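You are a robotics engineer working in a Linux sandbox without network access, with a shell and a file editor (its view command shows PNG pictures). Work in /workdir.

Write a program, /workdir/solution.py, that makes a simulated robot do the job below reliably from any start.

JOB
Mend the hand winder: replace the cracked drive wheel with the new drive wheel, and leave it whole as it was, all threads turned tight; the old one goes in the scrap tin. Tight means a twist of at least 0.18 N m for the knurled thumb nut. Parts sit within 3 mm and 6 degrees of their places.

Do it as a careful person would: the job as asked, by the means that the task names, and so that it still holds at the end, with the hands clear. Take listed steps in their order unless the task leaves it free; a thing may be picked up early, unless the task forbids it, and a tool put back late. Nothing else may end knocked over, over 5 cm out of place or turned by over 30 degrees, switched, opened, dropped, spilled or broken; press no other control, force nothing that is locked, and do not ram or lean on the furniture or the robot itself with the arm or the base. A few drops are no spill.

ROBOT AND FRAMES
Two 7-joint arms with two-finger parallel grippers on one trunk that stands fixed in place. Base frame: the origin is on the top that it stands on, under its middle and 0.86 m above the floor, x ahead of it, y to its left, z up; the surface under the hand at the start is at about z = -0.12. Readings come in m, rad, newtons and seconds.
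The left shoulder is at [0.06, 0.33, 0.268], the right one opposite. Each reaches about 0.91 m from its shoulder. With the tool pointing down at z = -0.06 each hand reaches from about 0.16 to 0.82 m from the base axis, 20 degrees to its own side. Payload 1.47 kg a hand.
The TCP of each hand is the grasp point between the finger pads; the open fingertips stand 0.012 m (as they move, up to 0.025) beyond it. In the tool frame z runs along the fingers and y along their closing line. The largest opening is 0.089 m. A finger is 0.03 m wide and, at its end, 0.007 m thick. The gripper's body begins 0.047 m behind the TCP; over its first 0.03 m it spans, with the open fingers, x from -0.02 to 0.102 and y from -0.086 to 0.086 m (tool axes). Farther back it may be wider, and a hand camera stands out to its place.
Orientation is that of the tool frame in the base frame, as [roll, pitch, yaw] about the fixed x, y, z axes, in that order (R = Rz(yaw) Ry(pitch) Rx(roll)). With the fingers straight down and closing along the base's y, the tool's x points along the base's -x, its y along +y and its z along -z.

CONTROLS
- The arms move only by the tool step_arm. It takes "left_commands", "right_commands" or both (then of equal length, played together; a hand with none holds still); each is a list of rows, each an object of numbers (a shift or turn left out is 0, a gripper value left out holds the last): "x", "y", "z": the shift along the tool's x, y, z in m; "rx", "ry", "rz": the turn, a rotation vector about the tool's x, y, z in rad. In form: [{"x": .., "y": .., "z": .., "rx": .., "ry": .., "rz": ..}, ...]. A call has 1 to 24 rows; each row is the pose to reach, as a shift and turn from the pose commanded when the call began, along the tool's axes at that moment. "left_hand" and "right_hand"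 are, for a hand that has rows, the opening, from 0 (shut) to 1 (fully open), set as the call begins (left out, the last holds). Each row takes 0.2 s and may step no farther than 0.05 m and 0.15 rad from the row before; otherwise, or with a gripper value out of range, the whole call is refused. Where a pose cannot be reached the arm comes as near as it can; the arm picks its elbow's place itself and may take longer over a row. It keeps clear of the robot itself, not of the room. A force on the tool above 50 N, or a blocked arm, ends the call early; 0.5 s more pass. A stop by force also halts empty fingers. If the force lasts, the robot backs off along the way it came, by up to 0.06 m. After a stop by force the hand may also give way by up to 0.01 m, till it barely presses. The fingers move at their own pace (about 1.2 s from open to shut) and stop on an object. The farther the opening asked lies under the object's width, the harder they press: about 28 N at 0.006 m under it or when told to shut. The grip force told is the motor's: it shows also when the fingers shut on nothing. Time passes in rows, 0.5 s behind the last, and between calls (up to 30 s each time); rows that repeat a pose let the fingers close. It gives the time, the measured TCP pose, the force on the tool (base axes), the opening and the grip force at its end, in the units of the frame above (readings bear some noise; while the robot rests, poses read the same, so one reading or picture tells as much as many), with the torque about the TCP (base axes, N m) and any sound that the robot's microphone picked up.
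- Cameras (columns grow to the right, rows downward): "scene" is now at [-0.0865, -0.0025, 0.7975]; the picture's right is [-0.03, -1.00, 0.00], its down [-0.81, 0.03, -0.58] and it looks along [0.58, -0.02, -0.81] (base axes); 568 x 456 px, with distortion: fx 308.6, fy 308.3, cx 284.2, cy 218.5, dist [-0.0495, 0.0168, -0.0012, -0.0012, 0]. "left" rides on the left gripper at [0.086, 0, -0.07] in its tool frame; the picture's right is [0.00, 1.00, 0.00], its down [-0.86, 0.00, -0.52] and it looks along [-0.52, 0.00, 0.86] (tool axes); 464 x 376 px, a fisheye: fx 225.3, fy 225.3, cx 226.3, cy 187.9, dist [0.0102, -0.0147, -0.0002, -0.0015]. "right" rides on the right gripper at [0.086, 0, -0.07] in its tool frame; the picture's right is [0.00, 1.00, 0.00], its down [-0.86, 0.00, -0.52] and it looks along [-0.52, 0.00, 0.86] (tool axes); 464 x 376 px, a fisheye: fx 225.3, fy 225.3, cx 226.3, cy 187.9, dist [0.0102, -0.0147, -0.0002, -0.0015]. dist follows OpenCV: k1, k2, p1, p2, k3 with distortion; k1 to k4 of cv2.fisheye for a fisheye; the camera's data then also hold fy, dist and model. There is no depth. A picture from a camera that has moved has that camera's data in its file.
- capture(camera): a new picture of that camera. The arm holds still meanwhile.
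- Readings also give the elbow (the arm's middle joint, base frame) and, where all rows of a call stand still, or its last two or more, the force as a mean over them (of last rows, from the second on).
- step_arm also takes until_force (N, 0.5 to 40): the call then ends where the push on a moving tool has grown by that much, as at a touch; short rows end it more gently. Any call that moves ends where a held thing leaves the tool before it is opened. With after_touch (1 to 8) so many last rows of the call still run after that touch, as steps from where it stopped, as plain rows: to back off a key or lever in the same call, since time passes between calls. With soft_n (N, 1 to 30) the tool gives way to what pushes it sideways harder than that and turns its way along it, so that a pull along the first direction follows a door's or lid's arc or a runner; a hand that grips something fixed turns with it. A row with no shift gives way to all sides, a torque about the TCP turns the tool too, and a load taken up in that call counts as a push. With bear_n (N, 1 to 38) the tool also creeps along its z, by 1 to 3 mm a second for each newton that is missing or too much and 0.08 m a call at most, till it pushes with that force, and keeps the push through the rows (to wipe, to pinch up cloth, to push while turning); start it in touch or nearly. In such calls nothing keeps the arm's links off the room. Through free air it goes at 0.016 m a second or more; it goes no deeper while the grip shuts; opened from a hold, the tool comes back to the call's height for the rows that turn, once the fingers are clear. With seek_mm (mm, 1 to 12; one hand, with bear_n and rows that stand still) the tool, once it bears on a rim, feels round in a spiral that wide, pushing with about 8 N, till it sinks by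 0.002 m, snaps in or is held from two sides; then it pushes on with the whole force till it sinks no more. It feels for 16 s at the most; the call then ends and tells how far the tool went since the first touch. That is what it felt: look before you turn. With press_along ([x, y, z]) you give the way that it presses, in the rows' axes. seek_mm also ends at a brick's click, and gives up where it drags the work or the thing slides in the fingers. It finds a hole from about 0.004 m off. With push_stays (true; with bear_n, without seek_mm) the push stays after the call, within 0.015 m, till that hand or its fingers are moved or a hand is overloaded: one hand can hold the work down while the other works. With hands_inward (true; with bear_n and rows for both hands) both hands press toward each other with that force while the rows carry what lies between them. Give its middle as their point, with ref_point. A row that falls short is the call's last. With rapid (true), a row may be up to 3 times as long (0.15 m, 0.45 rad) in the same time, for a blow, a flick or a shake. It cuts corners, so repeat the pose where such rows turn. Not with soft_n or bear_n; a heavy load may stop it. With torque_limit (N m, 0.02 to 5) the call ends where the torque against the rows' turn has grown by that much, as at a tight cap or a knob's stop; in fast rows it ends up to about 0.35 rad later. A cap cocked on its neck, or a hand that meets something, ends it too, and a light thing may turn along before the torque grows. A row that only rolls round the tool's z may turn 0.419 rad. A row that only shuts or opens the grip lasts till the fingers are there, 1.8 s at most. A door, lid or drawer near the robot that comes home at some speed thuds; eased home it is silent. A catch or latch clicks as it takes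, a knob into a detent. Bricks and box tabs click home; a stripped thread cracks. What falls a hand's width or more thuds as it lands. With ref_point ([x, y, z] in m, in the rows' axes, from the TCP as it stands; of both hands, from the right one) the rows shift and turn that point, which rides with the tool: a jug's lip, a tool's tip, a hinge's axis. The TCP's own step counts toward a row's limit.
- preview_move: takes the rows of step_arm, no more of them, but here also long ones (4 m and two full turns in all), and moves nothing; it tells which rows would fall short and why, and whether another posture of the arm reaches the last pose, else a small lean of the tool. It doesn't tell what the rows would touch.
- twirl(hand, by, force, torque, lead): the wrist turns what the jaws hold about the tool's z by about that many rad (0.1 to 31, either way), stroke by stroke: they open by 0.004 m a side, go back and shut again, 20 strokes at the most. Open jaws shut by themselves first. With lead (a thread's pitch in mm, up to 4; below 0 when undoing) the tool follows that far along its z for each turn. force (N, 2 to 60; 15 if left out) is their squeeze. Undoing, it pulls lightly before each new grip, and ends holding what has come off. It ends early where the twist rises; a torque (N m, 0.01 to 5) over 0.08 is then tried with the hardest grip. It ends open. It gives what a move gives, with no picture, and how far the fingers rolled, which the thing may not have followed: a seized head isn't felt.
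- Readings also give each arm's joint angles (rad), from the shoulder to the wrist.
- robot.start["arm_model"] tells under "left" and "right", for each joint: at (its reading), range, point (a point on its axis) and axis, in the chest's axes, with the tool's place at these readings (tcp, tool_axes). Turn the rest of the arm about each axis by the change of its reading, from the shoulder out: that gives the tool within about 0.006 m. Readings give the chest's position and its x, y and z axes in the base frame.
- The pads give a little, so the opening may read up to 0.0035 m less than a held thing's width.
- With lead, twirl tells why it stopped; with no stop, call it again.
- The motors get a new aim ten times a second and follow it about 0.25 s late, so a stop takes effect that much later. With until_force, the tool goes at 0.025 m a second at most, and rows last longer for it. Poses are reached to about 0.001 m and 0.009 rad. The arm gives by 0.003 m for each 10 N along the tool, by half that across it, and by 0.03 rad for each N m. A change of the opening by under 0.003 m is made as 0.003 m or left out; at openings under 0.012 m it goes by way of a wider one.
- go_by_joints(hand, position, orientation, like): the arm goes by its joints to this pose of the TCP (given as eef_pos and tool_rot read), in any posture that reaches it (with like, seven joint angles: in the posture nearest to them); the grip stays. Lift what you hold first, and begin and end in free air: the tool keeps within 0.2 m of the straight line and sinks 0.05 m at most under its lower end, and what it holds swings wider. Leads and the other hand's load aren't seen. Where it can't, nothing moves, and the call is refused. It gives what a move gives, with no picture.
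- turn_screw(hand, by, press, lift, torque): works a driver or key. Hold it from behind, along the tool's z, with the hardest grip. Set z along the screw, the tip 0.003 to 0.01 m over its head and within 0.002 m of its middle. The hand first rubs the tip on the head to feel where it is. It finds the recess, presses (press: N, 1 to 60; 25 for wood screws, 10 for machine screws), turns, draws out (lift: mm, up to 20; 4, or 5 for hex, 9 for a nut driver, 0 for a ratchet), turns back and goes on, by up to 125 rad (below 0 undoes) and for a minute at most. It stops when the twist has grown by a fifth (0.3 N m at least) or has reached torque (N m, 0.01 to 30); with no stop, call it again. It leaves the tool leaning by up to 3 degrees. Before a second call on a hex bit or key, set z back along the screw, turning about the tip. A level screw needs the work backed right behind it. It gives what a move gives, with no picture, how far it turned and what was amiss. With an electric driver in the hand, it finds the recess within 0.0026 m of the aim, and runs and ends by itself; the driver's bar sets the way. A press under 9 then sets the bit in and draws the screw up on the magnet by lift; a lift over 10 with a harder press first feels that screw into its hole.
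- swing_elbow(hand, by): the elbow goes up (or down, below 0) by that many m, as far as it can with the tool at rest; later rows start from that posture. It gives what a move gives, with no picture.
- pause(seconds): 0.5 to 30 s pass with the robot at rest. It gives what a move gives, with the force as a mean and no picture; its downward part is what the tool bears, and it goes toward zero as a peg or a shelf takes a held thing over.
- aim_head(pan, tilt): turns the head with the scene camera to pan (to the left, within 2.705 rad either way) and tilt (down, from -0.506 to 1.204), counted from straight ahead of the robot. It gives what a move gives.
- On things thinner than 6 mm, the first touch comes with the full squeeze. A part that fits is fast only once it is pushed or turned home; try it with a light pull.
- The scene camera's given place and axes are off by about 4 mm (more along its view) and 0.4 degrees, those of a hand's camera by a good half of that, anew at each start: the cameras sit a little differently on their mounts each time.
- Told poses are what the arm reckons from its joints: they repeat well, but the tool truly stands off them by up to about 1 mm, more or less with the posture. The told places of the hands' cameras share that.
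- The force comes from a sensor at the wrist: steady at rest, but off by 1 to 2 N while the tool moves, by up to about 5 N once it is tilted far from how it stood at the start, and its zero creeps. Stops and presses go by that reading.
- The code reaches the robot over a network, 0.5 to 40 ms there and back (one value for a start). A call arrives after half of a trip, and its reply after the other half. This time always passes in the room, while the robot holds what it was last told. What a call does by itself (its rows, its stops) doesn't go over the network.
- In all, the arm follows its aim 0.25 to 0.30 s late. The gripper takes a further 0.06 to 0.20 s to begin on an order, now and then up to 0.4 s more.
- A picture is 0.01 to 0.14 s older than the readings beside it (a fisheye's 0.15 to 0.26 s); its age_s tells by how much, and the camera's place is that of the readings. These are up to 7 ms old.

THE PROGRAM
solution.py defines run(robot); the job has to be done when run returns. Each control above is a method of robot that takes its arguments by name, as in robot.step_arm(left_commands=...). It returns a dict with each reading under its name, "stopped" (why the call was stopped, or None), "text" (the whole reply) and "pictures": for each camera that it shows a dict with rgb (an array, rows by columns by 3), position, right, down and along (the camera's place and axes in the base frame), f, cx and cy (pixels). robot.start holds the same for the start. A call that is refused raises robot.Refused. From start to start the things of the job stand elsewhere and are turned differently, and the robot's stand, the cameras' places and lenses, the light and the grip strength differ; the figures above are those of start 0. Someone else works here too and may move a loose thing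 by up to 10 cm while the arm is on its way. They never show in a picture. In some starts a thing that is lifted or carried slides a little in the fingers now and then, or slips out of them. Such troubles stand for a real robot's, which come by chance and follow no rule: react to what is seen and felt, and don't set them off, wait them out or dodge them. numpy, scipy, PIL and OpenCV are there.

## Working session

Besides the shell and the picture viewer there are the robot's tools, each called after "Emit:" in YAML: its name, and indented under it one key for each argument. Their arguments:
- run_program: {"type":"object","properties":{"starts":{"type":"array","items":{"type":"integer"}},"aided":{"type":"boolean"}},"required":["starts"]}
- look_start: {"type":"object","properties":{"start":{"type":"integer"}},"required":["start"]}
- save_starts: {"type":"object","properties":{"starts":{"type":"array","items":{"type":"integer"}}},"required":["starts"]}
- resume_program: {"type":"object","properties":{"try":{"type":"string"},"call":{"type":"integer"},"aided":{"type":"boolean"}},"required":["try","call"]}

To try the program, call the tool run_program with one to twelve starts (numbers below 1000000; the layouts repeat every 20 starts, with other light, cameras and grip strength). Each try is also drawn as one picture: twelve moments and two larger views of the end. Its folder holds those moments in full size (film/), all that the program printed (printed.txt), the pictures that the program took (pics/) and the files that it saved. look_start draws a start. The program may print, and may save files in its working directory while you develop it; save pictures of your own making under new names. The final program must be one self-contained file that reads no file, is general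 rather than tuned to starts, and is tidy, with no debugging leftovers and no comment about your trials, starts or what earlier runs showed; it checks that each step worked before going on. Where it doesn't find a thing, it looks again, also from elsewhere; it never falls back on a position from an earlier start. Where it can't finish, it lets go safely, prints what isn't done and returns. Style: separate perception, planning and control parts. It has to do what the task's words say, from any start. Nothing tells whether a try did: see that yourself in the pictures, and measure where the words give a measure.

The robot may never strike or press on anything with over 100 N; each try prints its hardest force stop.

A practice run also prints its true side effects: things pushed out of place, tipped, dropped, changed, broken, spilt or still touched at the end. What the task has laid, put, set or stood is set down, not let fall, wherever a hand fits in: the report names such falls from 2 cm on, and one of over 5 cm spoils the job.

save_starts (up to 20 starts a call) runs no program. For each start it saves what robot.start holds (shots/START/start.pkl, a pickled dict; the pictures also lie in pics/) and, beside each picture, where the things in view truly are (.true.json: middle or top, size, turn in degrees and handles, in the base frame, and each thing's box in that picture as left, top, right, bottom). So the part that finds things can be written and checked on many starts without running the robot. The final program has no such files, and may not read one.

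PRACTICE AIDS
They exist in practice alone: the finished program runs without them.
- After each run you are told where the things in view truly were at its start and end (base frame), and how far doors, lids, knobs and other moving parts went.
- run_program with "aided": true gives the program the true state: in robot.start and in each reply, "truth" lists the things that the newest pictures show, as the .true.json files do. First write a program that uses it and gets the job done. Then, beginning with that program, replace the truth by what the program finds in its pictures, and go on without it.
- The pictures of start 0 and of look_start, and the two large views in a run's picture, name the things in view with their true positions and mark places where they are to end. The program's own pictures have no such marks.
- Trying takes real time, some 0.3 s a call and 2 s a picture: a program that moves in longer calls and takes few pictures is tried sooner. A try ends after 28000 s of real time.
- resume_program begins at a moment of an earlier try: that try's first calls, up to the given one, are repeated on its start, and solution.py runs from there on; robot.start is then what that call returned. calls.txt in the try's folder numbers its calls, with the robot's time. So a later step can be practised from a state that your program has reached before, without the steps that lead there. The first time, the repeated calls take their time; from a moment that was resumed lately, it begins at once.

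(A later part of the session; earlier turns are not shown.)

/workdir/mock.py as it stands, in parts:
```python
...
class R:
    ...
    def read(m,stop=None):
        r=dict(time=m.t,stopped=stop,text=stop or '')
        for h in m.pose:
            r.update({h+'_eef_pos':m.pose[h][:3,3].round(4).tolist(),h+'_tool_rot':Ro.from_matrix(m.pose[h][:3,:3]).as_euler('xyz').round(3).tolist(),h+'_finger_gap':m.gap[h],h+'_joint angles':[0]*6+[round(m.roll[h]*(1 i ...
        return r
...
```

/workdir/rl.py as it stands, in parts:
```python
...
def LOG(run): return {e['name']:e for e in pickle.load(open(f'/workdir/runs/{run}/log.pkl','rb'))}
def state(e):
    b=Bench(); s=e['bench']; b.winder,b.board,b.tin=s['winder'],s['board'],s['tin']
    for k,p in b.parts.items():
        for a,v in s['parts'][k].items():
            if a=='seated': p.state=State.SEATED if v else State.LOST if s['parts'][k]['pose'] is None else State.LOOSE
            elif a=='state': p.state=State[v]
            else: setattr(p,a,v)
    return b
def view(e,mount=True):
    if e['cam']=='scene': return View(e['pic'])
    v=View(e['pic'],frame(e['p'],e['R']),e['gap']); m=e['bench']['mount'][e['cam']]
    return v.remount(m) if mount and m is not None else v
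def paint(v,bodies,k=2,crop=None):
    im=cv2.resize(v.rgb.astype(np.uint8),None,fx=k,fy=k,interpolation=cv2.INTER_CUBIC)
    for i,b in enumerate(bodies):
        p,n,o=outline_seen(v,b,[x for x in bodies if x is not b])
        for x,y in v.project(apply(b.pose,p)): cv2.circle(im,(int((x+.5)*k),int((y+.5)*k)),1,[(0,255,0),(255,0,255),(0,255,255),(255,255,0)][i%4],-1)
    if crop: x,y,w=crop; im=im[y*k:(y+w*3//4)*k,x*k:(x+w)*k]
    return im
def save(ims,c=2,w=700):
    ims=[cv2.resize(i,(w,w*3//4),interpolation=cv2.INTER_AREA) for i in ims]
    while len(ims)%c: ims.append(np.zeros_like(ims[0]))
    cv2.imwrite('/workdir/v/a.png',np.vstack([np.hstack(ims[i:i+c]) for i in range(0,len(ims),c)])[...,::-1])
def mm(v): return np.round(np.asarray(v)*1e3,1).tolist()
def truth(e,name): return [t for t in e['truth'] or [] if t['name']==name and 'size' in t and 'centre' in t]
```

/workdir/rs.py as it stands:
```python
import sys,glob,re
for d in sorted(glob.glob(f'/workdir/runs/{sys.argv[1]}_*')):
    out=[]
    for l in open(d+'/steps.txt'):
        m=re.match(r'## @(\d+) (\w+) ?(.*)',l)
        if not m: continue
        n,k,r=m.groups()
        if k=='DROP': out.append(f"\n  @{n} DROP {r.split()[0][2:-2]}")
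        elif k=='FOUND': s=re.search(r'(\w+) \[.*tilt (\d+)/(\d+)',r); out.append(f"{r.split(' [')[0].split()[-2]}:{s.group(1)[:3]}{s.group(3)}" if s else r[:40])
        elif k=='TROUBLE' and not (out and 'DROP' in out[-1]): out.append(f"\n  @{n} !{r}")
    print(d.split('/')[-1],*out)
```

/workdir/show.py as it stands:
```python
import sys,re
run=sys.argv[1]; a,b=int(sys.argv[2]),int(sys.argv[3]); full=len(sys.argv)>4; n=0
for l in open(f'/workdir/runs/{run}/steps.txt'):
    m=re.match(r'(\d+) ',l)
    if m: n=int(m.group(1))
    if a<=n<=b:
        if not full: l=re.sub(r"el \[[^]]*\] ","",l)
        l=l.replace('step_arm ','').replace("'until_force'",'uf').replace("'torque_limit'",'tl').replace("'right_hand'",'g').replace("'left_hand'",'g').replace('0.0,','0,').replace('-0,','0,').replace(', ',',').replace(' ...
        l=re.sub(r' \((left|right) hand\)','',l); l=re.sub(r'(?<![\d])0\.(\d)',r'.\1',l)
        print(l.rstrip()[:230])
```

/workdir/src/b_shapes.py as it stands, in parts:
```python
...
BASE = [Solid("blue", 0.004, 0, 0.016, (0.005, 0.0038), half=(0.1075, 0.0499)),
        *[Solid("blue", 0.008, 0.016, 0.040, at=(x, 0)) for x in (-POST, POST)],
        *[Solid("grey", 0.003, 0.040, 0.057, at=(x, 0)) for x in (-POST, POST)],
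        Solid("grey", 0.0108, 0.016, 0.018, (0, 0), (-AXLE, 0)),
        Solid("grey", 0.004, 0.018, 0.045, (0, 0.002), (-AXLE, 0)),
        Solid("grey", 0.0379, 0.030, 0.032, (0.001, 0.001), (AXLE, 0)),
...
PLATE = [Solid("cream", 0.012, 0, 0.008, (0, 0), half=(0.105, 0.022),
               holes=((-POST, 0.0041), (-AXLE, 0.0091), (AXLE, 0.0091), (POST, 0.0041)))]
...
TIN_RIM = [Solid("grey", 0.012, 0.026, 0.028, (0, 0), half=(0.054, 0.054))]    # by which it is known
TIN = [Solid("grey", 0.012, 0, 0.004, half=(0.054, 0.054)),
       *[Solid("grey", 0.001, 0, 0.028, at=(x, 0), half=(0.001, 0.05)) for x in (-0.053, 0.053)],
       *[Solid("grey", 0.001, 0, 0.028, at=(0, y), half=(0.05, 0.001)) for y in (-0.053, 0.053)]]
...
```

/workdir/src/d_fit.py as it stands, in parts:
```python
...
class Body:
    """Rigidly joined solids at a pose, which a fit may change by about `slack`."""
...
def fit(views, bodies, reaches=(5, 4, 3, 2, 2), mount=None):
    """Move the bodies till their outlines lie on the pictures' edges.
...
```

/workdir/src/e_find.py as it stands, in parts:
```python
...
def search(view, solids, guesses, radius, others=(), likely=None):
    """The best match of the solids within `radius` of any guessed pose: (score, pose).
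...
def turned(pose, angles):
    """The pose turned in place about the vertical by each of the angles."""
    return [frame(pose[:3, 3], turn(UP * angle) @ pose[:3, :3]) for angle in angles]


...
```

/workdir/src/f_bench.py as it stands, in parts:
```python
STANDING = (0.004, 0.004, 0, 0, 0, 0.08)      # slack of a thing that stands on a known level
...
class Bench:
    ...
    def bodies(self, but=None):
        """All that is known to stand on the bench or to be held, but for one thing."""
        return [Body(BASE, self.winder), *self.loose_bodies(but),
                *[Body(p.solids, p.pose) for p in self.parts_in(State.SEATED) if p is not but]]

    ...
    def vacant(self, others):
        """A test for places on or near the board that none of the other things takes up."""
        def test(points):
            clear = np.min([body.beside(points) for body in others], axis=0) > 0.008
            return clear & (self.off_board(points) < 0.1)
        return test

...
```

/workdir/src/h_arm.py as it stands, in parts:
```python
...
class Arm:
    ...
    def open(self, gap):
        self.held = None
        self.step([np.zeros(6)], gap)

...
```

Emit:
run_program:
  starts: [29,25,34,33,21,22]
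  aided: true

```text
start 29: the program ran to its end; ended at 976 s after 590 calls; force stops 0; side effects: none; picture: runs/021_start29/film.png
truly, at the start (base frame, m): large flywheel middle [0.382, 0.129, 0.05], turned -90.0 degrees; drive wheel middle [0.2, -0.123, 0.031], turned -33.0 degrees; bridge plate middle [0.382, 0.1, 0.052], turned -90.0 degrees; winding core middle [0.382, 0.071, 0.089], turned -90.0 degrees; knurled thumb nut middle [0.382, 0.19, 0.064], turned -90.0 degrees; knurled thumb nut middle [0.382, 0.01, 0.064], turned -90.0 degrees; hand crank middle [0.382, 0.129, 0.077], turned -90.0 degrees; scrap tin top [0.457, -0.15, 0.012], turned -90.0 degrees; winder base middle [0.382, 0.1, 0.037], turned -90.0 degrees; mending board middle [0.372, 0.1, 0.004], turned -90.0 degrees; hand winder leaflet middle [0.646, 0.098, 0.133], turned -89.0 degrees; scrap tin middle [0.457, -0.15, 0.022], turned -90.0 degrees; blue napkin middle [0.464, 0.525, 0.02], its own corners [[0.387, 0.591, 0.004], [0.379, 0.444, 0.006], [0.542, 0.441, 0.004], [0.546, 0.609, 0.022]], 41% lying open; napkin tray middle [0.377, 0.525, 0.02], turned -90.0 degrees; red napkin middle [0.287, 0.522, 0.022], its own corners [[0.207, 0.609, 0.004], [0.227, 0.441, 0.021], [0.373, 0.445, 0.006], [0.367, 0.602, 0.004]], 40% lying open
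truly, at the end (base frame, m): large flywheel middle [0.382, 0.129, 0.05], turned -91.0 degrees; drive wheel middle [0.382, 0.071, 0.052], turned -122.0 degrees; bridge plate middle [0.322, 0.031, 0.024], turned -88.0 degrees; winding core middle [0.292, -0.142, 0.039], turned -1.0 degrees; knurled thumb nut middle [0.393, 0.274, 0.016], turned -25.0 degrees; knurled thumb nut middle [0.393, 0.359, 0.016], turned 99.0 degrees; hand crank middle [0.293, 0.282, 0.027], turned -90.0 degrees; cracked drive wheel middle [0.459, -0.151, 0.038], turned -89.0 degrees; scrap tin top [0.457, -0.15, 0.012], turned -90.0 degrees; red napkin middle [0.287, 0.522, 0.022], its own corners [[0.207, 0.609, 0.004], [0.227, 0.441, 0.021], [0.373, 0.445, 0.006], [0.367, 0.602, 0.004]], 40% lying open; napkin tray middle [0.377, 0.525, 0.02], turned -90.0 degrees; blue napkin middle [0.464, 0.525, 0.02], its own corners [[0.387, 0.591, 0.004], [0.379, 0.444, 0.006], [0.542, 0.441, 0.004], [0.546, 0.609, 0.022]], 41% lying open
[69] DROP ('crank', False)
Trouble as I tried to take off the hand crank: the hand crank slipped out of the fingers
[168] DROP ('nut_a', False)
Trouble as I tried to take off the thumb nut by the crank: the thumb nut by the crank slipped out of the fingers
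Trouble as I tried to put the cracked drive wheel in the scrap tin: the place of the cracked drive wheel is not in sight
[419] DROP ('plate', True)
Trouble as I tried to put on the bridge plate: the bridge plate slipped out of the fingers
Trouble as I tried to put on the bridge plate: no hand can take the bridge plate as it lies
Trouble as I tried to put on the bridge plate: no hand can take the bridge plate as it lies
Trouble as I tried to put on the bridge plate: no hand can take the bridge plate as it lies
Trouble as I tried to put on the bridge plate: no hand can take the bridge plate as it lies
Trouble as I tried to put on the bridge plate: no hand can take the bridge plate as it lies
Trouble as I tried to put on the bridge plate: no hand can take the bridge plate as it lies
Trouble as I tried to put on the bridge plate: no hand can take the bridge plate as it lies
Not done: put on the bridge plate; put on the thumb nut by the crank; put on the thumb nut by the core; put on the hand crank; put on the winding core
[590] end

start 25: the program ran to its end; ended at 870 s after 539 calls; force stops 0; side effects: none; picture: runs/021_start25/film.png
truly, at the start (base frame, m): large flywheel middle [0.332, 0.129, 0.05], turned -90.0 degrees; drive wheel middle [0.264, -0.049, 0.034], turned -179.0 degrees; bridge plate middle [0.332, 0.1, 0.052], turned -90.0 degrees; winding core middle [0.332, 0.071, 0.089], turned -90.0 degrees; knurled thumb nut middle [0.332, 0.19, 0.064], turned -90.0 degrees; knurled thumb nut middle [0.332, 0.01, 0.064], turned -90.0 degrees; hand crank middle [0.332, 0.129, 0.077], turned -90.0 degrees; cracked drive wheel middle [0.332, 0.071, 0.052], turned -90.0 degrees; scrap tin top [0.407, -0.15, 0.012], turned -90.0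 degrees; hand winder leaflet middle [0.592, 0.1, 0.133], turned -90.0 degrees; scrap tin middle [0.407, -0.15, 0.022], turned -90.0 degrees; winder base middle [0.332, 0.1, 0.037], turned -90.0 degrees; mending board middle [0.322, 0.1, 0.004], turned -90.0 degrees
truly, at the end (base frame, m): large flywheel middle [0.332, 0.13, 0.05], turned -90.0 degrees; drive wheel middle [0.332, 0.072, 0.052], turned 110.0 degrees; bridge plate middle [0.221, 0.105, 0.012], turned -90.0 degrees; winding core middle [0.373, 0.294, 0.039], turned -26.0 degrees; knurled thumb nut middle [0.322, 0.365, 0.016], turned -20.0 degrees; knurled thumb nut middle [0.422, 0.365, 0.016], turned 131.0 degrees; hand crank middle [0.221, -0.135, 0.027], turned 0.0 degrees; cracked drive wheel middle [0.408, -0.151, 0.038], turned 0.0 degrees; scrap tin top [0.407, -0.15, 0.012], turned -90.0 degrees; blue napkin middle [0.414, 0.525, 0.02], its own corners [[0.337, 0.591, 0.004], [0.329, 0.444, 0.006], [0.492, 0.441, 0.004], [0.496, 0.609, 0.022]], 41% lying open; napkin tray middle [0.327, 0.525, 0.02], turned -90.0 degrees; red napkin middle [0.237, 0.522, 0.022], its own corners [[0.157, 0.609, 0.004], [0.177, 0.441, 0.021], [0.323, 0.445, 0.006], [0.317, 0.602, 0.004]], 40% lying open
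[49] DROP ('core', False)
Trouble as I tried to take off the winding core: the winding core slipped out of the fingers
Trouble as I tried to take off the winding core: the winding core slipped out of the fingers
[292] DROP ('new', True)
Trouble as I tried to put on the new drive wheel: the new drive wheel slipped out of the fingers
Trouble as I tried to put on the bridge plate: the bridge plate slipped out of the fingers
Trouble as I tried to put on the bridge plate: no hand can take the bridge plate as it lies
Trouble as I tried to put on the bridge plate: no hand can take the bridge plate as it lies
Trouble as I tried to put on the bridge plate: no hand can take the bridge plate as it lies
Trouble as I tried to put on the bridge plate: no hand can take the bridge plate as it lies
Trouble as I tried to put on the bridge plate: no hand can take the bridge plate as it lies
Trouble as I tried to put on the bridge plate: no hand can take the bridge plate as it lies
Trouble as I tried to put on the bridge plate: no hand can take the bridge plate as it lies
Not done: put on the bridge plate; put on the thumb nut by the crank; put on the thumb nut by the core; put on the hand crank; put on the winding core
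[539] end

start 34: the program ran to its end; ended at 1246 s after 755 calls; force stops 0; side effects: none; picture: runs/021_start34/film.png
truly, at the start (base frame, m): large flywheel middle [0.568, -0.129, -0.07], turned 90.0 degrees; drive wheel middle [0.724, 0.064, -0.086], turned -61.0 degrees; bridge plate middle [0.568, -0.1, -0.068], turned 90.0 degrees; winding core middle [0.568, -0.071, -0.031], turned 90.0 degrees; knurled thumb nut middle [0.568, -0.19, -0.056], turned 90.0 degrees; knurled thumb nut middle [0.568, -0.01, -0.056], turned 90.0 degrees; hand crank middle [0.568, -0.129, -0.043], turned 90.0 degrees; scrap tin top [0.552, 0.126, -0.108], turned 151.0 degrees; scrap tin middle [0.552, 0.126, -0.098], turned 151.0 degrees; winder base middle [0.568, -0.1, -0.083], turned 90.0 degrees; blue napkin middle [0.486, -0.525, -0.1], its own corners [[0.563, -0.591, -0.116], [0.571, -0.444, -0.114], [0.408, -0.441, -0.116], [0.404, -0.609, -0.098]], 41% lying open; hand winder leaflet middle [0.308, -0.1, 0.013], turned 90.0 degrees; napkin tray middle [0.573, -0.525, -0.1], turned 90.0 degrees; red napkin middle [0.663, -0.522, -0.098], its own corners [[0.743, -0.609, -0.116], [0.723, -0.441, -0.099], [0.577, -0.445, -0.114], [0.583, -0.602, -0.116]], 40% lying open; mending board middle [0.578, -0.1, -0.116], turned 90.0 degrees
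truly, at the end (base frame, m): large flywheel middle [0.569, -0.129, -0.07], turned 90.0 degrees; drive wheel middle [0.569, -0.071, -0.068], turned -156.0 degrees; bridge plate middle [0.592, -0.243, -0.099], turned 19.0 degrees; winding core middle [0.472, -0.267, -0.081], turned 15.0 degrees; knurled thumb nut middle [0.576, -0.28, -0.104], turned 98.0 degrees; knurled thumb nut middle [0.456, -0.097, -0.104], turned 122.0 degrees; hand crank middle [0.676, -0.256, -0.093], turned 90.0 degrees; cracked drive wheel middle [0.551, 0.126, -0.082], turned 91.0 degrees; scrap tin top [0.552, 0.126, -0.108], turned 151.0 degrees; blue napkin middle [0.486, -0.525, -0.1], its own corners [[0.563, -0.591, -0.116], [0.571, -0.444, -0.114], [0.408, -0.441, -0.116], [0.404, -0.609, -0.098]], 41% lying open; napkin tray middle [0.573, -0.525, -0.1], turned 90.0 degrees
[52] DROP ('core', False)
Trouble as I tried to take off the winding core: the winding core slipped out of the fingers
Trouble as I tried to take off the winding core: the fingers met something on their way to the winding core
Trouble as I tried to take off the winding core: the fingers met something on their way to the winding core
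[237] DROP ('nut_a', False)
Trouble as I tried to take off the thumb nut by the crank: the thumb nut by the crank slipped out of the fingers
Trouble as I tried to take off the thumb nut by the core: the thumb nut by the core does not come off
[611] DROP ('plate', True)
Trouble as I tried to put on the bridge plate: the bridge plate slipped out of the fingers
Trouble as I tried to put on the bridge plate: no hand can take the bridge plate as it lies
Trouble as I tried to put on the bridge plate: no hand can take the bridge plate as it lies
Trouble as I tried to put on the bridge plate: no hand can take the bridge plate as it lies
Trouble as I tried to put on the bridge plate: no hand can take the bridge plate as it lies
Trouble as I tried to put on the bridge plate: no hand can take the bridge plate as it lies
Trouble as I tried to put on the bridge plate: no hand can take the bridge plate as it lies
Trouble as I tried to put on the bridge plate: no hand can take the bridge plate as it lies
Not done: put on the bridge plate; put on the thumb nut by the crank; put on the thumb nut by the core; put on the hand crank; put on the winding core
[755] end

start 33: the program ran to its end; ended at 866 s after 523 calls; force stops 0; side effects: none; picture: runs/021_start33/film.png
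truly, at the start (base frame, m): large flywheel middle [0.332, 0.129, 0.05], turned -90.0 degrees; drive wheel middle [0.15, -0.128, 0.031], turned -160.0 degrees; bridge plate middle [0.332, 0.1, 0.052], turned -90.0 degrees; winding core middle [0.332, 0.071, 0.089], turned -90.0 degrees; knurled thumb nut middle [0.332, 0.19, 0.064], turned -90.0 degrees; knurled thumb nut middle [0.332, 0.01, 0.064], turned -90.0 degrees; hand crank middle [0.332, 0.129, 0.077], turned -90.0 degrees; scrap tin top [0.407, -0.15, 0.012], turned -90.0 degrees; scrap tin middle [0.407, -0.15, 0.022], turned -90.0 degrees; winder base middle [0.332, 0.1, 0.037], turned -90.0 degrees; mending board middle [0.322, 0.1, 0.004], turned -90.0 degrees; blue napkin middle [0.414, 0.525, 0.02], its own corners [[0.337, 0.591, 0.004], [0.329, 0.444, 0.006], [0.492, 0.441, 0.004], [0.496, 0.609, 0.022]], 41% lying open; hand winder leaflet middle [0.592, 0.1, 0.133], turned -90.0 degrees; napkin tray middle [0.327, 0.525, 0.02], turned -90.0 degrees; red napkin middle [0.237, 0.522, 0.022], its own corners [[0.157, 0.609, 0.004], [0.177, 0.441, 0.021], [0.323, 0.445, 0.006], [0.317, 0.602, 0.004]], 40% lying open
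truly, at the end (base frame, m): large flywheel middle [0.332, 0.13, 0.05], turned -90.0 degrees; drive wheel middle [0.332, 0.072, 0.052], turned -146.0 degrees; bridge plate middle [0.406, 0.088, 0.012], turned -90.0 degrees; winding core middle [0.265, -0.078, 0.039], turned -90.0 degrees; knurled thumb nut middle [0.424, 0.244, 0.016], turned -18.0 degrees; knurled thumb nut middle [0.364, 0.307, 0.016], turned -8.0 degrees; hand crank middle [0.205, 0.061, 0.027], turned 0.0 degrees; cracked drive wheel middle [0.407, -0.15, 0.038], turned 0.0 degrees; scrap tin top [0.407, -0.15, 0.012], turned -90.0 degrees; blue napkin middle [0.414, 0.525, 0.02], its own corners [[0.337, 0.591, 0.004], [0.329, 0.444, 0.006], [0.492, 0.441, 0.004], [0.496, 0.609, 0.022]], 41% lying open; napkin tray middle [0.327, 0.525, 0.02], turned -90.0 degrees; red napkin middle [0.237, 0.522, 0.022], its own corners [[0.157, 0.609, 0.004], [0.177, 0.441, 0.021], [0.323, 0.445, 0.006], [0.317, 0.602, 0.004]], 40% lying open
[178] DROP ('nut_b', False)
Trouble as I tried to take off the thumb nut by the core: the thumb nut by the core slipped out of the fingers
[291] DROP ('new', True)
Trouble as I tried to put on the new drive wheel: the new drive wheel slipped out of the fingers
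[384] DROP ('plate', True)
Trouble as I tried to put on the bridge plate: the bridge plate slipped out of the fingers
Trouble as I tried to put on the bridge plate: no hand can take the bridge plate as it lies
Trouble as I tried to put on the bridge plate: no hand can take the bridge plate as it lies
Trouble as I tried to put on the bridge plate: no hand can take the bridge plate as it lies
Trouble as I tried to put on the bridge plate: no hand can take the bridge plate as it lies
Trouble as I tried to put on the bridge plate: no hand can take the bridge plate as it lies
Trouble as I tried to put on the bridge plate: no hand can take the bridge plate as it lies
Trouble as I tried to put on the bridge plate: no hand can take the bridge plate as it lies
Not done: put on the bridge plate; put on the thumb nut by the crank; put on the thumb nut by the core; put on the hand crank; put on the winding core
[523] end

start 21: the program ran to its end; ended at 624 s after 401 calls; force stops 0; side effects: none; picture: runs/021_start21/film.png
truly, at the start (base frame, m): large flywheel middle [0.568, -0.129, -0.07], turned 90.0 degrees; drive wheel middle [0.645, 0.18, -0.086], turned 126.0 degrees; bridge plate middle [0.568, -0.1, -0.068], turned 90.0 degrees; winding core middle [0.568, -0.072, -0.031], turned 90.0 degrees; knurled thumb nut middle [0.568, -0.19, -0.056], turned 90.0 degrees; knurled thumb nut middle [0.568, -0.01, -0.056], turned 90.0 degrees; hand crank middle [0.568, -0.129, -0.043], turned 90.0 degrees; cracked drive wheel middle [0.568, -0.072, -0.068], turned 90.0 degrees; scrap tin top [0.493, 0.15, -0.108], turned 90.0 degrees; scrap tin middle [0.493, 0.15, -0.098], turned 90.0 degrees; hand winder leaflet middle [0.308, -0.1, 0.013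], turned 90.0 degrees; winder base middle [0.568, -0.1, -0.083], turned 90.0 degrees; mending board middle [0.578, -0.1, -0.116], turned 90.0 degrees; blue napkin middle [0.486, -0.525, -0.1], its own corners [[0.562, -0.591, -0.116], [0.571, -0.444, -0.114], [0.407, -0.441, -0.116], [0.404, -0.609, -0.098]], 41% lying open; napkin tray middle [0.573, -0.525, -0.1], turned 90.0 degrees; red napkin middle [0.663, -0.522, -0.098], its own corners [[0.742, -0.609, -0.116], [0.723, -0.441, -0.099], [0.577, -0.445, -0.114], [0.582, -0.602, -0.116]], 40% lying open
truly, at the end (base frame, m): large flywheel middle [0.568, -0.13, -0.07], turned 89.0 degrees; drive wheel middle [0.645, 0.18, -0.086], turned 126.0 degrees; bridge plate middle [0.629, -0.129, -0.097], turned 88.0 degrees; winding core middle [0.558, -0.282, -0.081], turned 59.0 degrees; knurled thumb nut middle [0.637, -0.343, -0.104], turned -54.0 degrees; knurled thumb nut middle [0.458, -0.242, -0.104], turned -40.0 degrees; hand crank middle [0.507, -0.323, -0.093], turned 88.0 degrees; cracked drive wheel middle [0.569, -0.072, -0.068], turned 90.0 degrees; scrap tin top [0.493, 0.15, -0.108], turned 90.0 degrees; blue napkin middle [0.486, -0.525, -0.1], its own corners [[0.562, -0.591, -0.116], [0.571, -0.444, -0.114], [0.407, -0.441, -0.116], [0.404, -0.609, -0.098]], 41% lying open; napkin tray middle [0.573, -0.525, -0.1], turned 90.0 degrees
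[50] DROP ('core', False)
Trouble as I tried to take off the winding core: the winding core slipped out of the fingers
[116] DROP ('crank', False)
Trouble as I tried to take off the hand crank: the hand crank slipped out of the fingers
[263] DROP ('plate', False)
Trouble as I tried to take off the bridge plate: the bridge plate slipped out of the fingers
Trouble as I tried to take off the bridge plate: no hand can take the bridge plate as it lies
Trouble as I tried to take off the bridge plate: no hand can take the bridge plate as it lies
Trouble as I tried to take off the bridge plate: no hand can take the bridge plate as it lies
Trouble as I tried to take off the bridge plate: no hand can take the bridge plate as it lies
Trouble as I tried to take off the bridge plate: no hand can take the bridge plate as it lies
Trouble as I tried to take off the bridge plate: no hand can take the bridge plate as it lies
Trouble as I tried to take off the bridge plate: no hand can take the bridge plate as it lies
Not done: take off the bridge plate; put the cracked drive wheel in the scrap tin; put on the new drive wheel; put on the bridge plate; put on the thumb nut by the crank; put on the thumb nut by the core; put on the hand crank; put on the winding core
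[401] end

start 22: the program ran to its end; ended at 715 s after 459 calls; force stops 0; side effects: none; picture: runs/021_start22/film.png
truly, at the start (base frame, m): large flywheel middle [0.382, 0.129, 0.05], turned -90.0 degrees; drive wheel middle [0.33, -0.121, 0.034], turned -56.0 degrees; bridge plate middle [0.382, 0.1, 0.052], turned -90.0 degrees; winding core middle [0.382, 0.071, 0.089], turned -90.0 degrees; knurled thumb nut middle [0.382, 0.19, 0.064], turned -90.0 degrees; knurled thumb nut middle [0.382, 0.01, 0.064], turned -90.0 degrees; hand crank middle [0.382, 0.129, 0.077], turned -90.0 degrees; scrap tin top [0.457, -0.15, 0.012], turned -90.0 degrees; scrap tin middle [0.457, -0.15, 0.022], turned -90.0 degrees; winder base middle [0.382, 0.1, 0.037], turned -90.0 degrees; mending board middle [0.372, 0.1, 0.004], turned -90.0 degrees; blue napkin middle [0.464, 0.525, 0.02], its own corners [[0.387, 0.591, 0.004], [0.379, 0.444, 0.006], [0.542, 0.441, 0.004], [0.546, 0.609, 0.022]], 41% lying open; napkin tray middle [0.377, 0.525, 0.02], turned -90.0 degrees; red napkin middle [0.287, 0.522, 0.022], its own corners [[0.207, 0.609, 0.004], [0.227, 0.441, 0.021], [0.373, 0.445, 0.006], [0.367, 0.602, 0.004]], 40% lying open; hand winder leaflet middle [0.642, 0.1, 0.133], turned -90.0 degrees
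truly, at the end (base frame, m): large flywheel middle [0.383, 0.129, 0.05], turned -90.0 degrees; drive wheel middle [0.383, 0.072, 0.052], turned -56.0 degrees; bridge plate middle [0.26, 0.217, 0.012], turned -89.0 degrees; winding core middle [0.274, -0.041, 0.039], turned 0.0 degrees; knurled thumb nut middle [0.333, 0.278, 0.016], turned -45.0 degrees; knurled thumb nut middle [0.373, -0.061, 0.016], turned -17.0 degrees; hand crank middle [0.504, -0.05, 0.027], turned 134.0 degrees; cracked drive wheel middle [0.46, -0.15, 0.038], turned -89.0 degrees; scrap tin top [0.457, -0.15, 0.012], turned -90.0 degrees; red napkin middle [0.287, 0.522, 0.022], its own corners [[0.207, 0.609, 0.004], [0.227, 0.441, 0.021], [0.373, 0.445, 0.006], [0.367, 0.602, 0.004]], 40% lying open; napkin tray middle [0.377, 0.525, 0.02], turned -90.0 degrees; blue napkin middle [0.464, 0.525, 0.02], its own corners [[0.387, 0.591, 0.004], [0.379, 0.444, 0.006], [0.542, 0.441, 0.004], [0.546, 0.609, 0.022]], 41% lying open
[73] DROP ('crank', False)
Trouble as I tried to take off the hand crank: the hand crank slipped out of the fingers
Trouble as I tried to put on the bridge plate: the fingers met something on their way to the bridge plate
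Trouble as I tried to put on the bridge plate: no hand can take the bridge plate as it lies
Trouble as I tried to put on the bridge plate: no hand can take the bridge plate as it lies
Trouble as I tried to put on the bridge plate: no hand can take the bridge plate as it lies
Trouble as I tried to put on the bridge plate: no hand can take the bridge plate as it lies
Trouble as I tried to put on the bridge plate: no hand can take the bridge plate as it lies
Trouble as I tried to put on the bridge plate: no hand can take the bridge plate as it lies
Trouble as I tried to put on the bridge plate: no hand can take the bridge plate as it lies
Not done: put on the bridge plate; put on the thumb nut by the crank; put on the thumb nut by the core; put on the hand crank; put on the winding core
[459] end
```

```bash
cd /workdir && python rs.py 021 | grep -v "no hand" ; for s in 29 25 34 33 21 22; do grep -E "FOUND bridge|see_part.*bridge" runs/021_start$s/steps.txt | tail -2 | cut -c1-150; done; cat > t23.py <<'EOF'
exec(open('rl.py').read())
import sys
ims=[]
for s in (29,25,34,33,21,22):
    L=LOG(f'021_start{s}'); es=[e for e in L.values() if e['cam']!='scene']; e=es[-3]; b=state(es[-1]); v=view(e)
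    print(s,es[-1]['name'])
    ims.append(paint(v,[Body(PLATE,b.parts['plate'].pose)],2,(40,0,400)))
save(ims,3,560)
EOF
python t23.py
```

```text
021_start21 
  @50 DROP core core:FAL0 core:LOO0 
  @116 DROP crank crank:LOO0 
  @263 DROP plate plate:FAL27 
021_start22 
  @73 DROP crank crank:FAL149 crank:LOO0 
  @325 !the fingers met something on their way to the bridge plate plate:FAL0 
021_start25 
  @49 DROP core core:FAL98 
  @84 !the winding core slipped out of the fingers core:LOO0 
  @292 DROP new wheel:FAL83 wheel:LOO0 
  @404 !the bridge plate slipped out of the fingers plate:FAL0 
021_start29 
  @69 DROP crank crank:FAL149 crank:LOO0 
  @168 DROP nut_a crank:FAL0 crank:LOO0 
  @309 !the place of the cracked drive wheel is not in sight wheel:LOO0 
  @419 DROP plate plate:FAL29 core:FAL0 core:LOO0 
021_start33 
  @178 DROP nut_b core:FAL0 core:LOO0 
  @291 DROP new wheel:FAL0 wheel:LOO0 
  @384 DROP plate plate:FAL0 
021_start34 
  @52 DROP core core:FAL113 
  @78 !the fingers met something on their way to the winding core 
  @105 !the fingers met something on their way to the winding core core:LOO0 
  @237 DROP nut_a crank:FAL180 crank:FAL90 crank:LOO0 
  @402 !the thumb nut by the core does not come off 
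  @611 DROP plate plate:FAL21 
## see_part (True, 'bridge plate', [253.2, 96.7, 8.1], 'err [0.2, -0.3, 0.1] yaw 89.6/-90.0 tilt 0/0') cpu 0.2
## @442 FOUND bridge plate FALLEN [-69.9, 55.9, 12.6] err [-0.5, 0.2, 0.2] yaw 92.0/-88.0 tilt 30/29
## see_part (True, 'bridge plate', [220.4, 103.8, 7.6], 'err [-0.6, -1.2, -0.4] yaw 89.8/-90.0 tilt 0/0') cpu 0.3
## @423 FOUND bridge plate FALLEN [-53.0, 111.4, 3.1] err [-1.4, -57.8, 2.6] yaw 89.5/-90.0 tilt 12/0
## see_part (True, 'bridge plate', [576.6, -354.8, -111.9], 'err [0.6, 2.2, 0.1] yaw -179.5/0.0 tilt 0/0') cpu 0.3
## @633 FOUND bridge plate FALLEN [144.9, 22.4, 9.3] err [0.4, 1.4, 0.1] yaw 18.7/19.0 tilt 22/21
## see_part (True, 'bridge plate', [443.9, 83.3, 7.6], 'err [-0.1, 1.3, -0.4] yaw 90.2/-90.0 tilt 0/0') cpu 0.3
## @407 FOUND bridge plate FALLEN [-12.6, -73.9, -0.5] err [0.0, 0.6, -0.9] yaw 90.3/-90.0 tilt 1/0
## @286 FOUND bridge plate FALLEN [28.6, 58.7, 11.3] err [0.8, -0.6, -0.2] yaw 88.3/88.0 tilt 28/27
## see_part (True, 'bridge plate', [274.2, 139.1, 7.5], 'err [1.2, 0.2, -0.5] yaw 89.7/-90.0 tilt 0/0') cpu 0.3
## @344 FOUND bridge plate FALLEN [116.7, 122.9, 2.9] err [0.7, 0.6, 2.3] yaw 90.6/-89.0 tilt 12/0
29 584
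25 533
34 749
33 517
21 396
22 454
```

View /workdir/v/a.png

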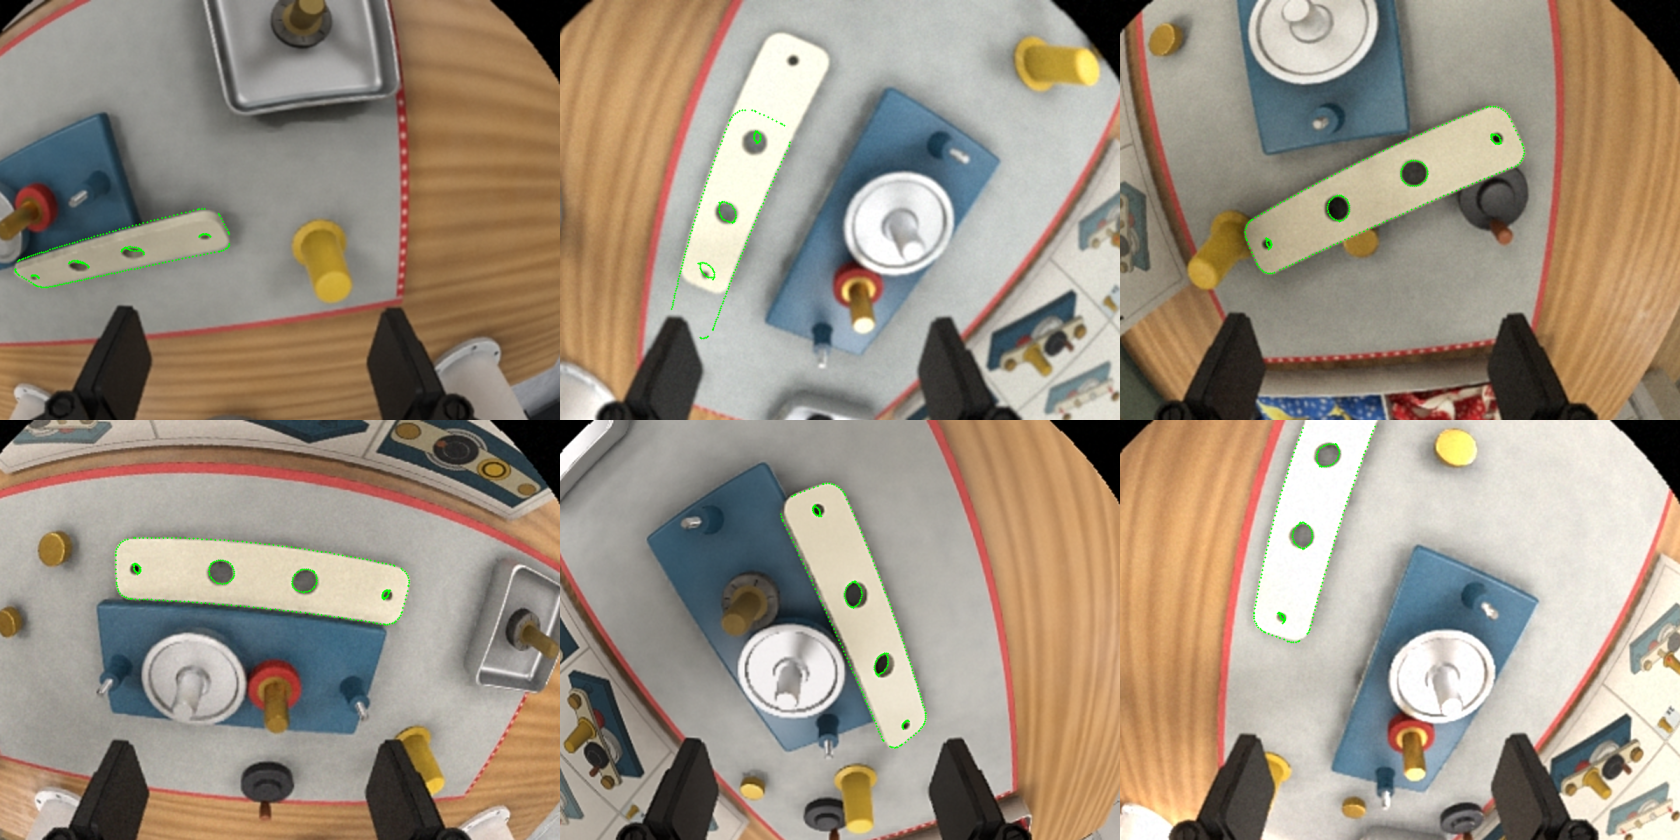

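```bash
cd /workdir && python show.py 021_start22 319 325 | cut -c1-190; echo; python show.py 021_start29 307 309 | cut -c1-150; echo; python show.py 021_start34 76 78| cut -c1-190;python show.py 021_start34 104 105| cut -c1-190; echo; python show.py 021_start34 337 402 | grep -vE "g: " | cut -c1-170 | sed -n '1,12p;22,34p'
```

```text
319 capture right ['g','put_on','find','look']
## see_winder (True,'[384.3,100.7,7.5] 89.87 err [1.3,.7] -90.0') cpu .4
## height_over_seat ('new drive wheel',-.3) cpu .1
## put_on bridge plate
## take_off bridge plate
320 545.4 r 4 [.0675,-.1099,.0008,-.0086,-.004,.0023] {g: .721} -> [.2739,.1391,.1146] [3.138,.007,1.567] q7 -.302 F [.3,.3,.7] T [-.03,.04,.0] gap .0641
321 546.2 r 1 [0,0,0,0,0,.0] -> [.2736,.1387,.1144] [3.14,.005,1.567] q7 -.304 F [0,.5,.7] T [-.07,.01,.0] gap .0641
322 capture right ['put_on','take','find','look']
## see_part (True,'bridge plate',[274.2,139.1,7.5],'err [1.2,.2,-.5] yaw 89.7/-90.0 tilt 0/0') cpu .3
323 547.3 r 1 [.0007,.0004,0,-.0004,.003,.0006] -> [.2744,.1398,.1142] [3.14,.005,1.567] q7 -.302 F [.4,.4,.8] T [-.06,.07,-.01] gap .0641
324 552.1 r 21 [-.0002,-.0004,.0763,-.0004,.003,.0006] {uf: 5} -> [.2743,.1398,.0384] [-3.142,-.002,1.567] q7 -.244 F [.1,.7,.4] T [-.11,.04,.0] gap .0641
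325 553.5 r 4 [-.0006,-.0001,.0065,-.0016,-.004,.0006] {uf: 5} -> [.2734,.14,.036] [-3.14,-.002,1.569] q7 -.244 F [0,.3,1.5] T [-.15,.06,.01] gap .0641 row 4: TOUCH; ,as far along as the too
## @325 TROUBLE the fingers met something on their way to the bridge plate

307 543.5 l 3 [.005,.1132,.001,.0073,-.0063,.1025] -> [.4164,-.1517,.1355] [-3.138,.002,.005] q7 .843 F [-.2,.5,-.6] T [-.08,-.02,.01] gap .016
308 544.2 l 1 [0,0,0,0,0,.0] -> [.4164,-.1516,.1354] [-3.138,.002,.005] q7 .843 F [-.2,.4,-.7] T [-.07,-.03,.01] gap .016
309 capture left ['g','scrap','peek','look']
## see_held ('cracked drive wheel',([.1,-.4,.1],[3.4,-.9,.0]),'err [.8,-.4,1.3] yaw -179.9/.0 tilt 1/1') cpu .0
## see_slide (True,'cracked drive wheel','err [0,-.5,.2] yaw -179.9/.0 tilt 0/1') cpu .0
## see_tin (False,[455.5,-152.8]) cpu 15.9
## @309 TROUBLE the place of the cracked drive wheel is not in sight

76 139.1 r 4 [.0883,.0087,0,.104,-.4194,-.0182] {g: .507} -> [.4479,-.0329,.02] [-3.031,.421,-3.107] q7 -1.314 F [.5,-1.2,.7] T [.18,.1,.05] gap .0452
77 140.3 swing_elbow r 0  {'hand': 'right','by': .2} -> [.4475,-.0324,.0196] [-3.03,.419,-3.112] q7 -1.321 F [.1,-.9,.6] T [.14,.07,.06] gap .0452 right hand out of reach,approached as far a
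78 144.3 r 21 [-.0002,-.0002,.0957,-.0011,.0008,-.0055] {uf: 3} -> [.4763,-.0391,-.0438] [-3.032,.414,-3.114] q7 -1.271 F [1.0,-1.2,1.0] T [.18,.19,.03] gap .0452 row 17: TOUCH; ,as far alon
## @78 TROUBLE the fingers met something on their way to the winding core
104 176.0 swing_elbow r 0  {'hand': 'right','by': .2} -> [.4379,-.0642,.0211] [2.992,.408,-3.114] q7 -1.175 F [-.1,-.8,.4] T [.1,.01,.04] gap .0448 right hand out of reach,approached as far 
105 177.6 r 21 [-.0003,-.0008,.1018,-.0024,-.0075,-.0022] {uf: 3} -> [.444,-.0626,.0067] [2.995,.412,-3.112] q7 -1.147 F [0,-.6,.6] T [.06,.02,.01] gap .0448 row 5: TOUCH; ,as far along as t
## @105 TROUBLE the fingers met something on their way to the winding core

337 589.1 r 4 [.0002,.0001,.0063,.0016,.003,.0018] {uf: 5} -> [.568,-.008,-.0359] [3.14,.003,1.576] q7 -.454 F [1.1,-.4,.0] T [.06,.17,-.01] gap .046
339 592.6 r 7 [0,0,-.0004,0,0,-2.489] -> [.5674,-.0102,-.0358] [-3.14,-.007,-2.217] q7 -2.876 F [-3.0,-5.8,2.5] T [-.08,.2,-.03] gap .0256
341 597.9 r 15 [0,0,0,0,0,5.832] -> [.5683,-.008,-.0357] [3.14,.002,-1.772] q7 2.854 F [1.2,-.4,-.1] T [.05,.17,.0] gap .0344
343 602.9 r 15 [0,0,-.0009,0,0,-5.802] -> [.5689,-.0084,-.0351] [-3.14,0,-2.252] q7 -2.819 F [2.7,-1.3,-.2] T [-.08,.14,-.02] gap .0256
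345 607.6 r 15 [0,0,0,0,0,5.767] -> [.568,-.0076,-.0346] [3.138,0,-1.735] q7 2.826 F [.7,-.4,-.4] T [.04,.13,.0] gap .034
347 612.7 r 15 [0,0,-.0009,0,0,-5.774] -> [.5693,-.0081,-.034] [-3.14,-.003,-2.243] q7 -2.829 F [3.3,-.8,-.2] T [.02,.04,.01] gap .026
349 617.6 r 15 [0,0,0,0,0,5.777] -> [.5677,-.0072,-.0337] [3.141,0,-1.738] q7 2.843 F [1.0,.1,-.5] T [0,.17,-.01] gap .034
351 622.5 r 15 [0,0,-.0009,0,0,-5.79] -> [.5688,-.0084,-.0327] [-3.14,-.003,-2.231] q7 -2.84 F [1.4,-2.8,-.2] T [-.02,.01,-.01] gap .026
353 627.2 r 15 [0,0,0,0,0,5.788] -> [.5681,-.008,-.0333] [-3.142,.001,-1.74] q7 2.845 F [.8,-.2,-.5] T [.04,.14,.01] gap .034
355 632.2 r 15 [0,0,-.0009,0,0,-5.795] -> [.5691,-.008,-.0323] [-3.14,-.003,-2.223] q7 -2.848 F [3.0,-.7,-.2] T [-.01,-.05,-.01] gap .0253
357 636.7 r 15 [0,0,0,0,0,5.795] -> [.5689,-.0082,-.0322] [3.14,.002,-1.738] q7 2.841 F [.8,-.1,-.3] T [.02,.13,-.01] gap .0344
359 641.4 r 15 [0,0,-.0009,0,0,-5.79] -> [.5691,-.0077,-.0313] [-3.138,0,-2.229] q7 -2.84 F [2.9,-.1,-.3] T [-.02,.13,.0] gap .0253
376 679.2 r 11 [0,0,0,0,0,4.296] -> [.569,-.0094,-.0304] [3.141,0,-1.754] q7 2.864 F [1.0,-.1,.1] T [.02,.17,.0] gap .034
378 683.9 r 15 [0,0,-.0009,0,0,-5.804] -> [.5689,-.0095,-.0299] [3.14,-.002,-2.225] q7 -2.847 F [.6,.2,.1] T [0,.19,.0] gap .0256
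379 686.3 r 24 [0,0,-.0021,.0059,.0047,-2.9321] {uf: 3} -> [.5681,-.0092,-.03] [3.14,-.002,3.033] q7 -1.826 F [.8,-.4,.2] T [.02,.21,.0] gap .0256 row 9: TOUCH; ,as far a
381 690.2 r 12 [0,0,0,0,0,4.776] -> [.5682,-.0096,-.0299] [3.14,0,-1.744] q7 2.848 F [1.2,-.2,.1] T [.02,.19,-.01] gap .0348
383 695.1 r 15 [0,0,-.0009,0,0,-5.798] -> [.5681,-.0095,-.0294] [3.136,-.003,-2.231] q7 -2.843 F [.6,-.6,.6] T [-.02,.17,-.14] gap .0256
384 698.1 r 24 [0,0,-.0021,.0088,.0164,-2.9321] {uf: 3} -> [.5678,-.009,-.0296] [3.135,-.003,2.637] q7 -1.431 F [.9,-.4,.3] T [-.03,.17,.01] gap .0256 row 12: TOUCH; ,as 
386 701.8 r 11 [0,0,.0004,0,0,4.381] -> [.5682,-.0086,-.0299] [3.141,.007,-1.743] q7 2.854 F [.9,0,.5] T [.01,.14,.0] gap .034
388 706.5 r 15 [0,0,-.0009,0,0,-5.804] -> [.5679,-.0095,-.0292] [3.134,.004,-2.223] q7 -2.847 F [1.3,0,.3] T [-.01,.15,-.01] gap .0256
389 708.6 r 24 [0,0,-.0021,-.0117,.0223,-2.932] {uf: 3} -> [.568,-.0092,-.0296] [3.138,.005,-3.063] q7 -2.007 F [1.3,-.8,.5] T [-.01,.23,-.02] gap .0256 row 8: TOUCH; ,as
391 712.9 r 13 [0,0,.0004,0,0,4.957] -> [.5684,-.0097,-.0302] [-3.136,.002,-1.742] q7 2.866 F [1.2,-.2,.4] T [0,.2,.0] gap .034
393 717.8 r 15 [0,0,-.0009,0,0,-5.812] -> [.5683,-.0092,-.0296] [3.14,.007,-2.208] q7 -2.859 F [.9,0,.4] T [0,.15,-.01] gap .0256
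394 720.2 r 24 [0,0,-.0021,-.0205,.0047,-2.9321] {uf: 3} -> [.5681,-.0091,-.0301] [3.142,.005,3.065] q7 -1.852 F [.7,-.6,.5] T [-.03,.18,-.02] gap .0256 row 9: TOUCH; ,as
396 724.3 r 12 [0,0,0,0,0,4.802] -> [.5684,-.0098,-.0298] [-3.135,-.002,-1.737] q7 2.857 F [1.2,.1,.4] T [-.02,.18,-.01] gap .0348
```

```bash
cd /workdir && cat > t24.py <<'EOF'
exec(open('rl.py').read())
import glob,os
ims=[]
for d in sorted(glob.glob('runs/02[01]_*')+glob.glob('runs/017_*')):
    run=os.path.basename(d)
    for n,e in LOG(run).items():
        if 'peek' in e['where'] and 'scrap' in e['where']:
            b=state(e); v=view(e); others=b.bodies(TIN)
            score,pose=search(v,TIN_RIM,turned(b.tin,(-0.1,0,0.1)),0.015,others,b.vacant([Body(BASE,b.winder)]))
            body=Body(TIN_RIM,pose,STANDING); fit([v],[body,*others]); t=truth(e,'scrap tin')
            print(run,n,f'{score:.2f} {body.support:.2f}',mm(body.pose[:2,3]-t[0]['centre'][:2]),end=' | ')
            if run=='021_start29': ims.append(paint(v,[body],2))
save(ims,2,600)
EOF
python t24.py
```

```text
017_start1 236 0.93 0.83 [-1.1, 1.1] | 017_start10 224 0.93 0.89 [0.8, -0.8] | 017_start11 231 0.93 0.74 [-2.5, 0.5] | 017_start19 245 0.92 0.84 [-3.0, 0.9] | 017_start2 250 0.87 0.76 [-0.3, 1.8] | 017_start3 254 0.82 0.67 [2.0, 0.5] | 017_start4 236 0.93 0.72 [-2.9, -0.1] | 017_start7 233 0.86 0.82 [-0.3, -0.8] | 017_start8 251 0.91 0.81 [-2.8, 2.0] | 020_start0 311 0.93 0.80 [-3.2, 1.3] | 020_start19 355 0.93 0.90 [-3.3, 1.0] | 020_start5 231 0.86 0.74 [1.1, -1.4] | 021_start22 291 0.94 0.72 [3.4, -0.4] | 021_start25 273 0.86 0.89 [0.0, -0.1] | 021_start29 309 0.83 0.61 [-1.6, -1.6] | 021_start29 310 0.78 0.84 [-0.1, 0.1] | 021_start29 311 0.83 0.61 [-1.6, -1.6] | 021_start29 371 0.89 0.70 [1.2, -0.4] | 021_start33 271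 0.83 0.80 [-0.8, 1.7] | 021_start34 551 0.84 0.71 [-0.5, 1.1] | 
```

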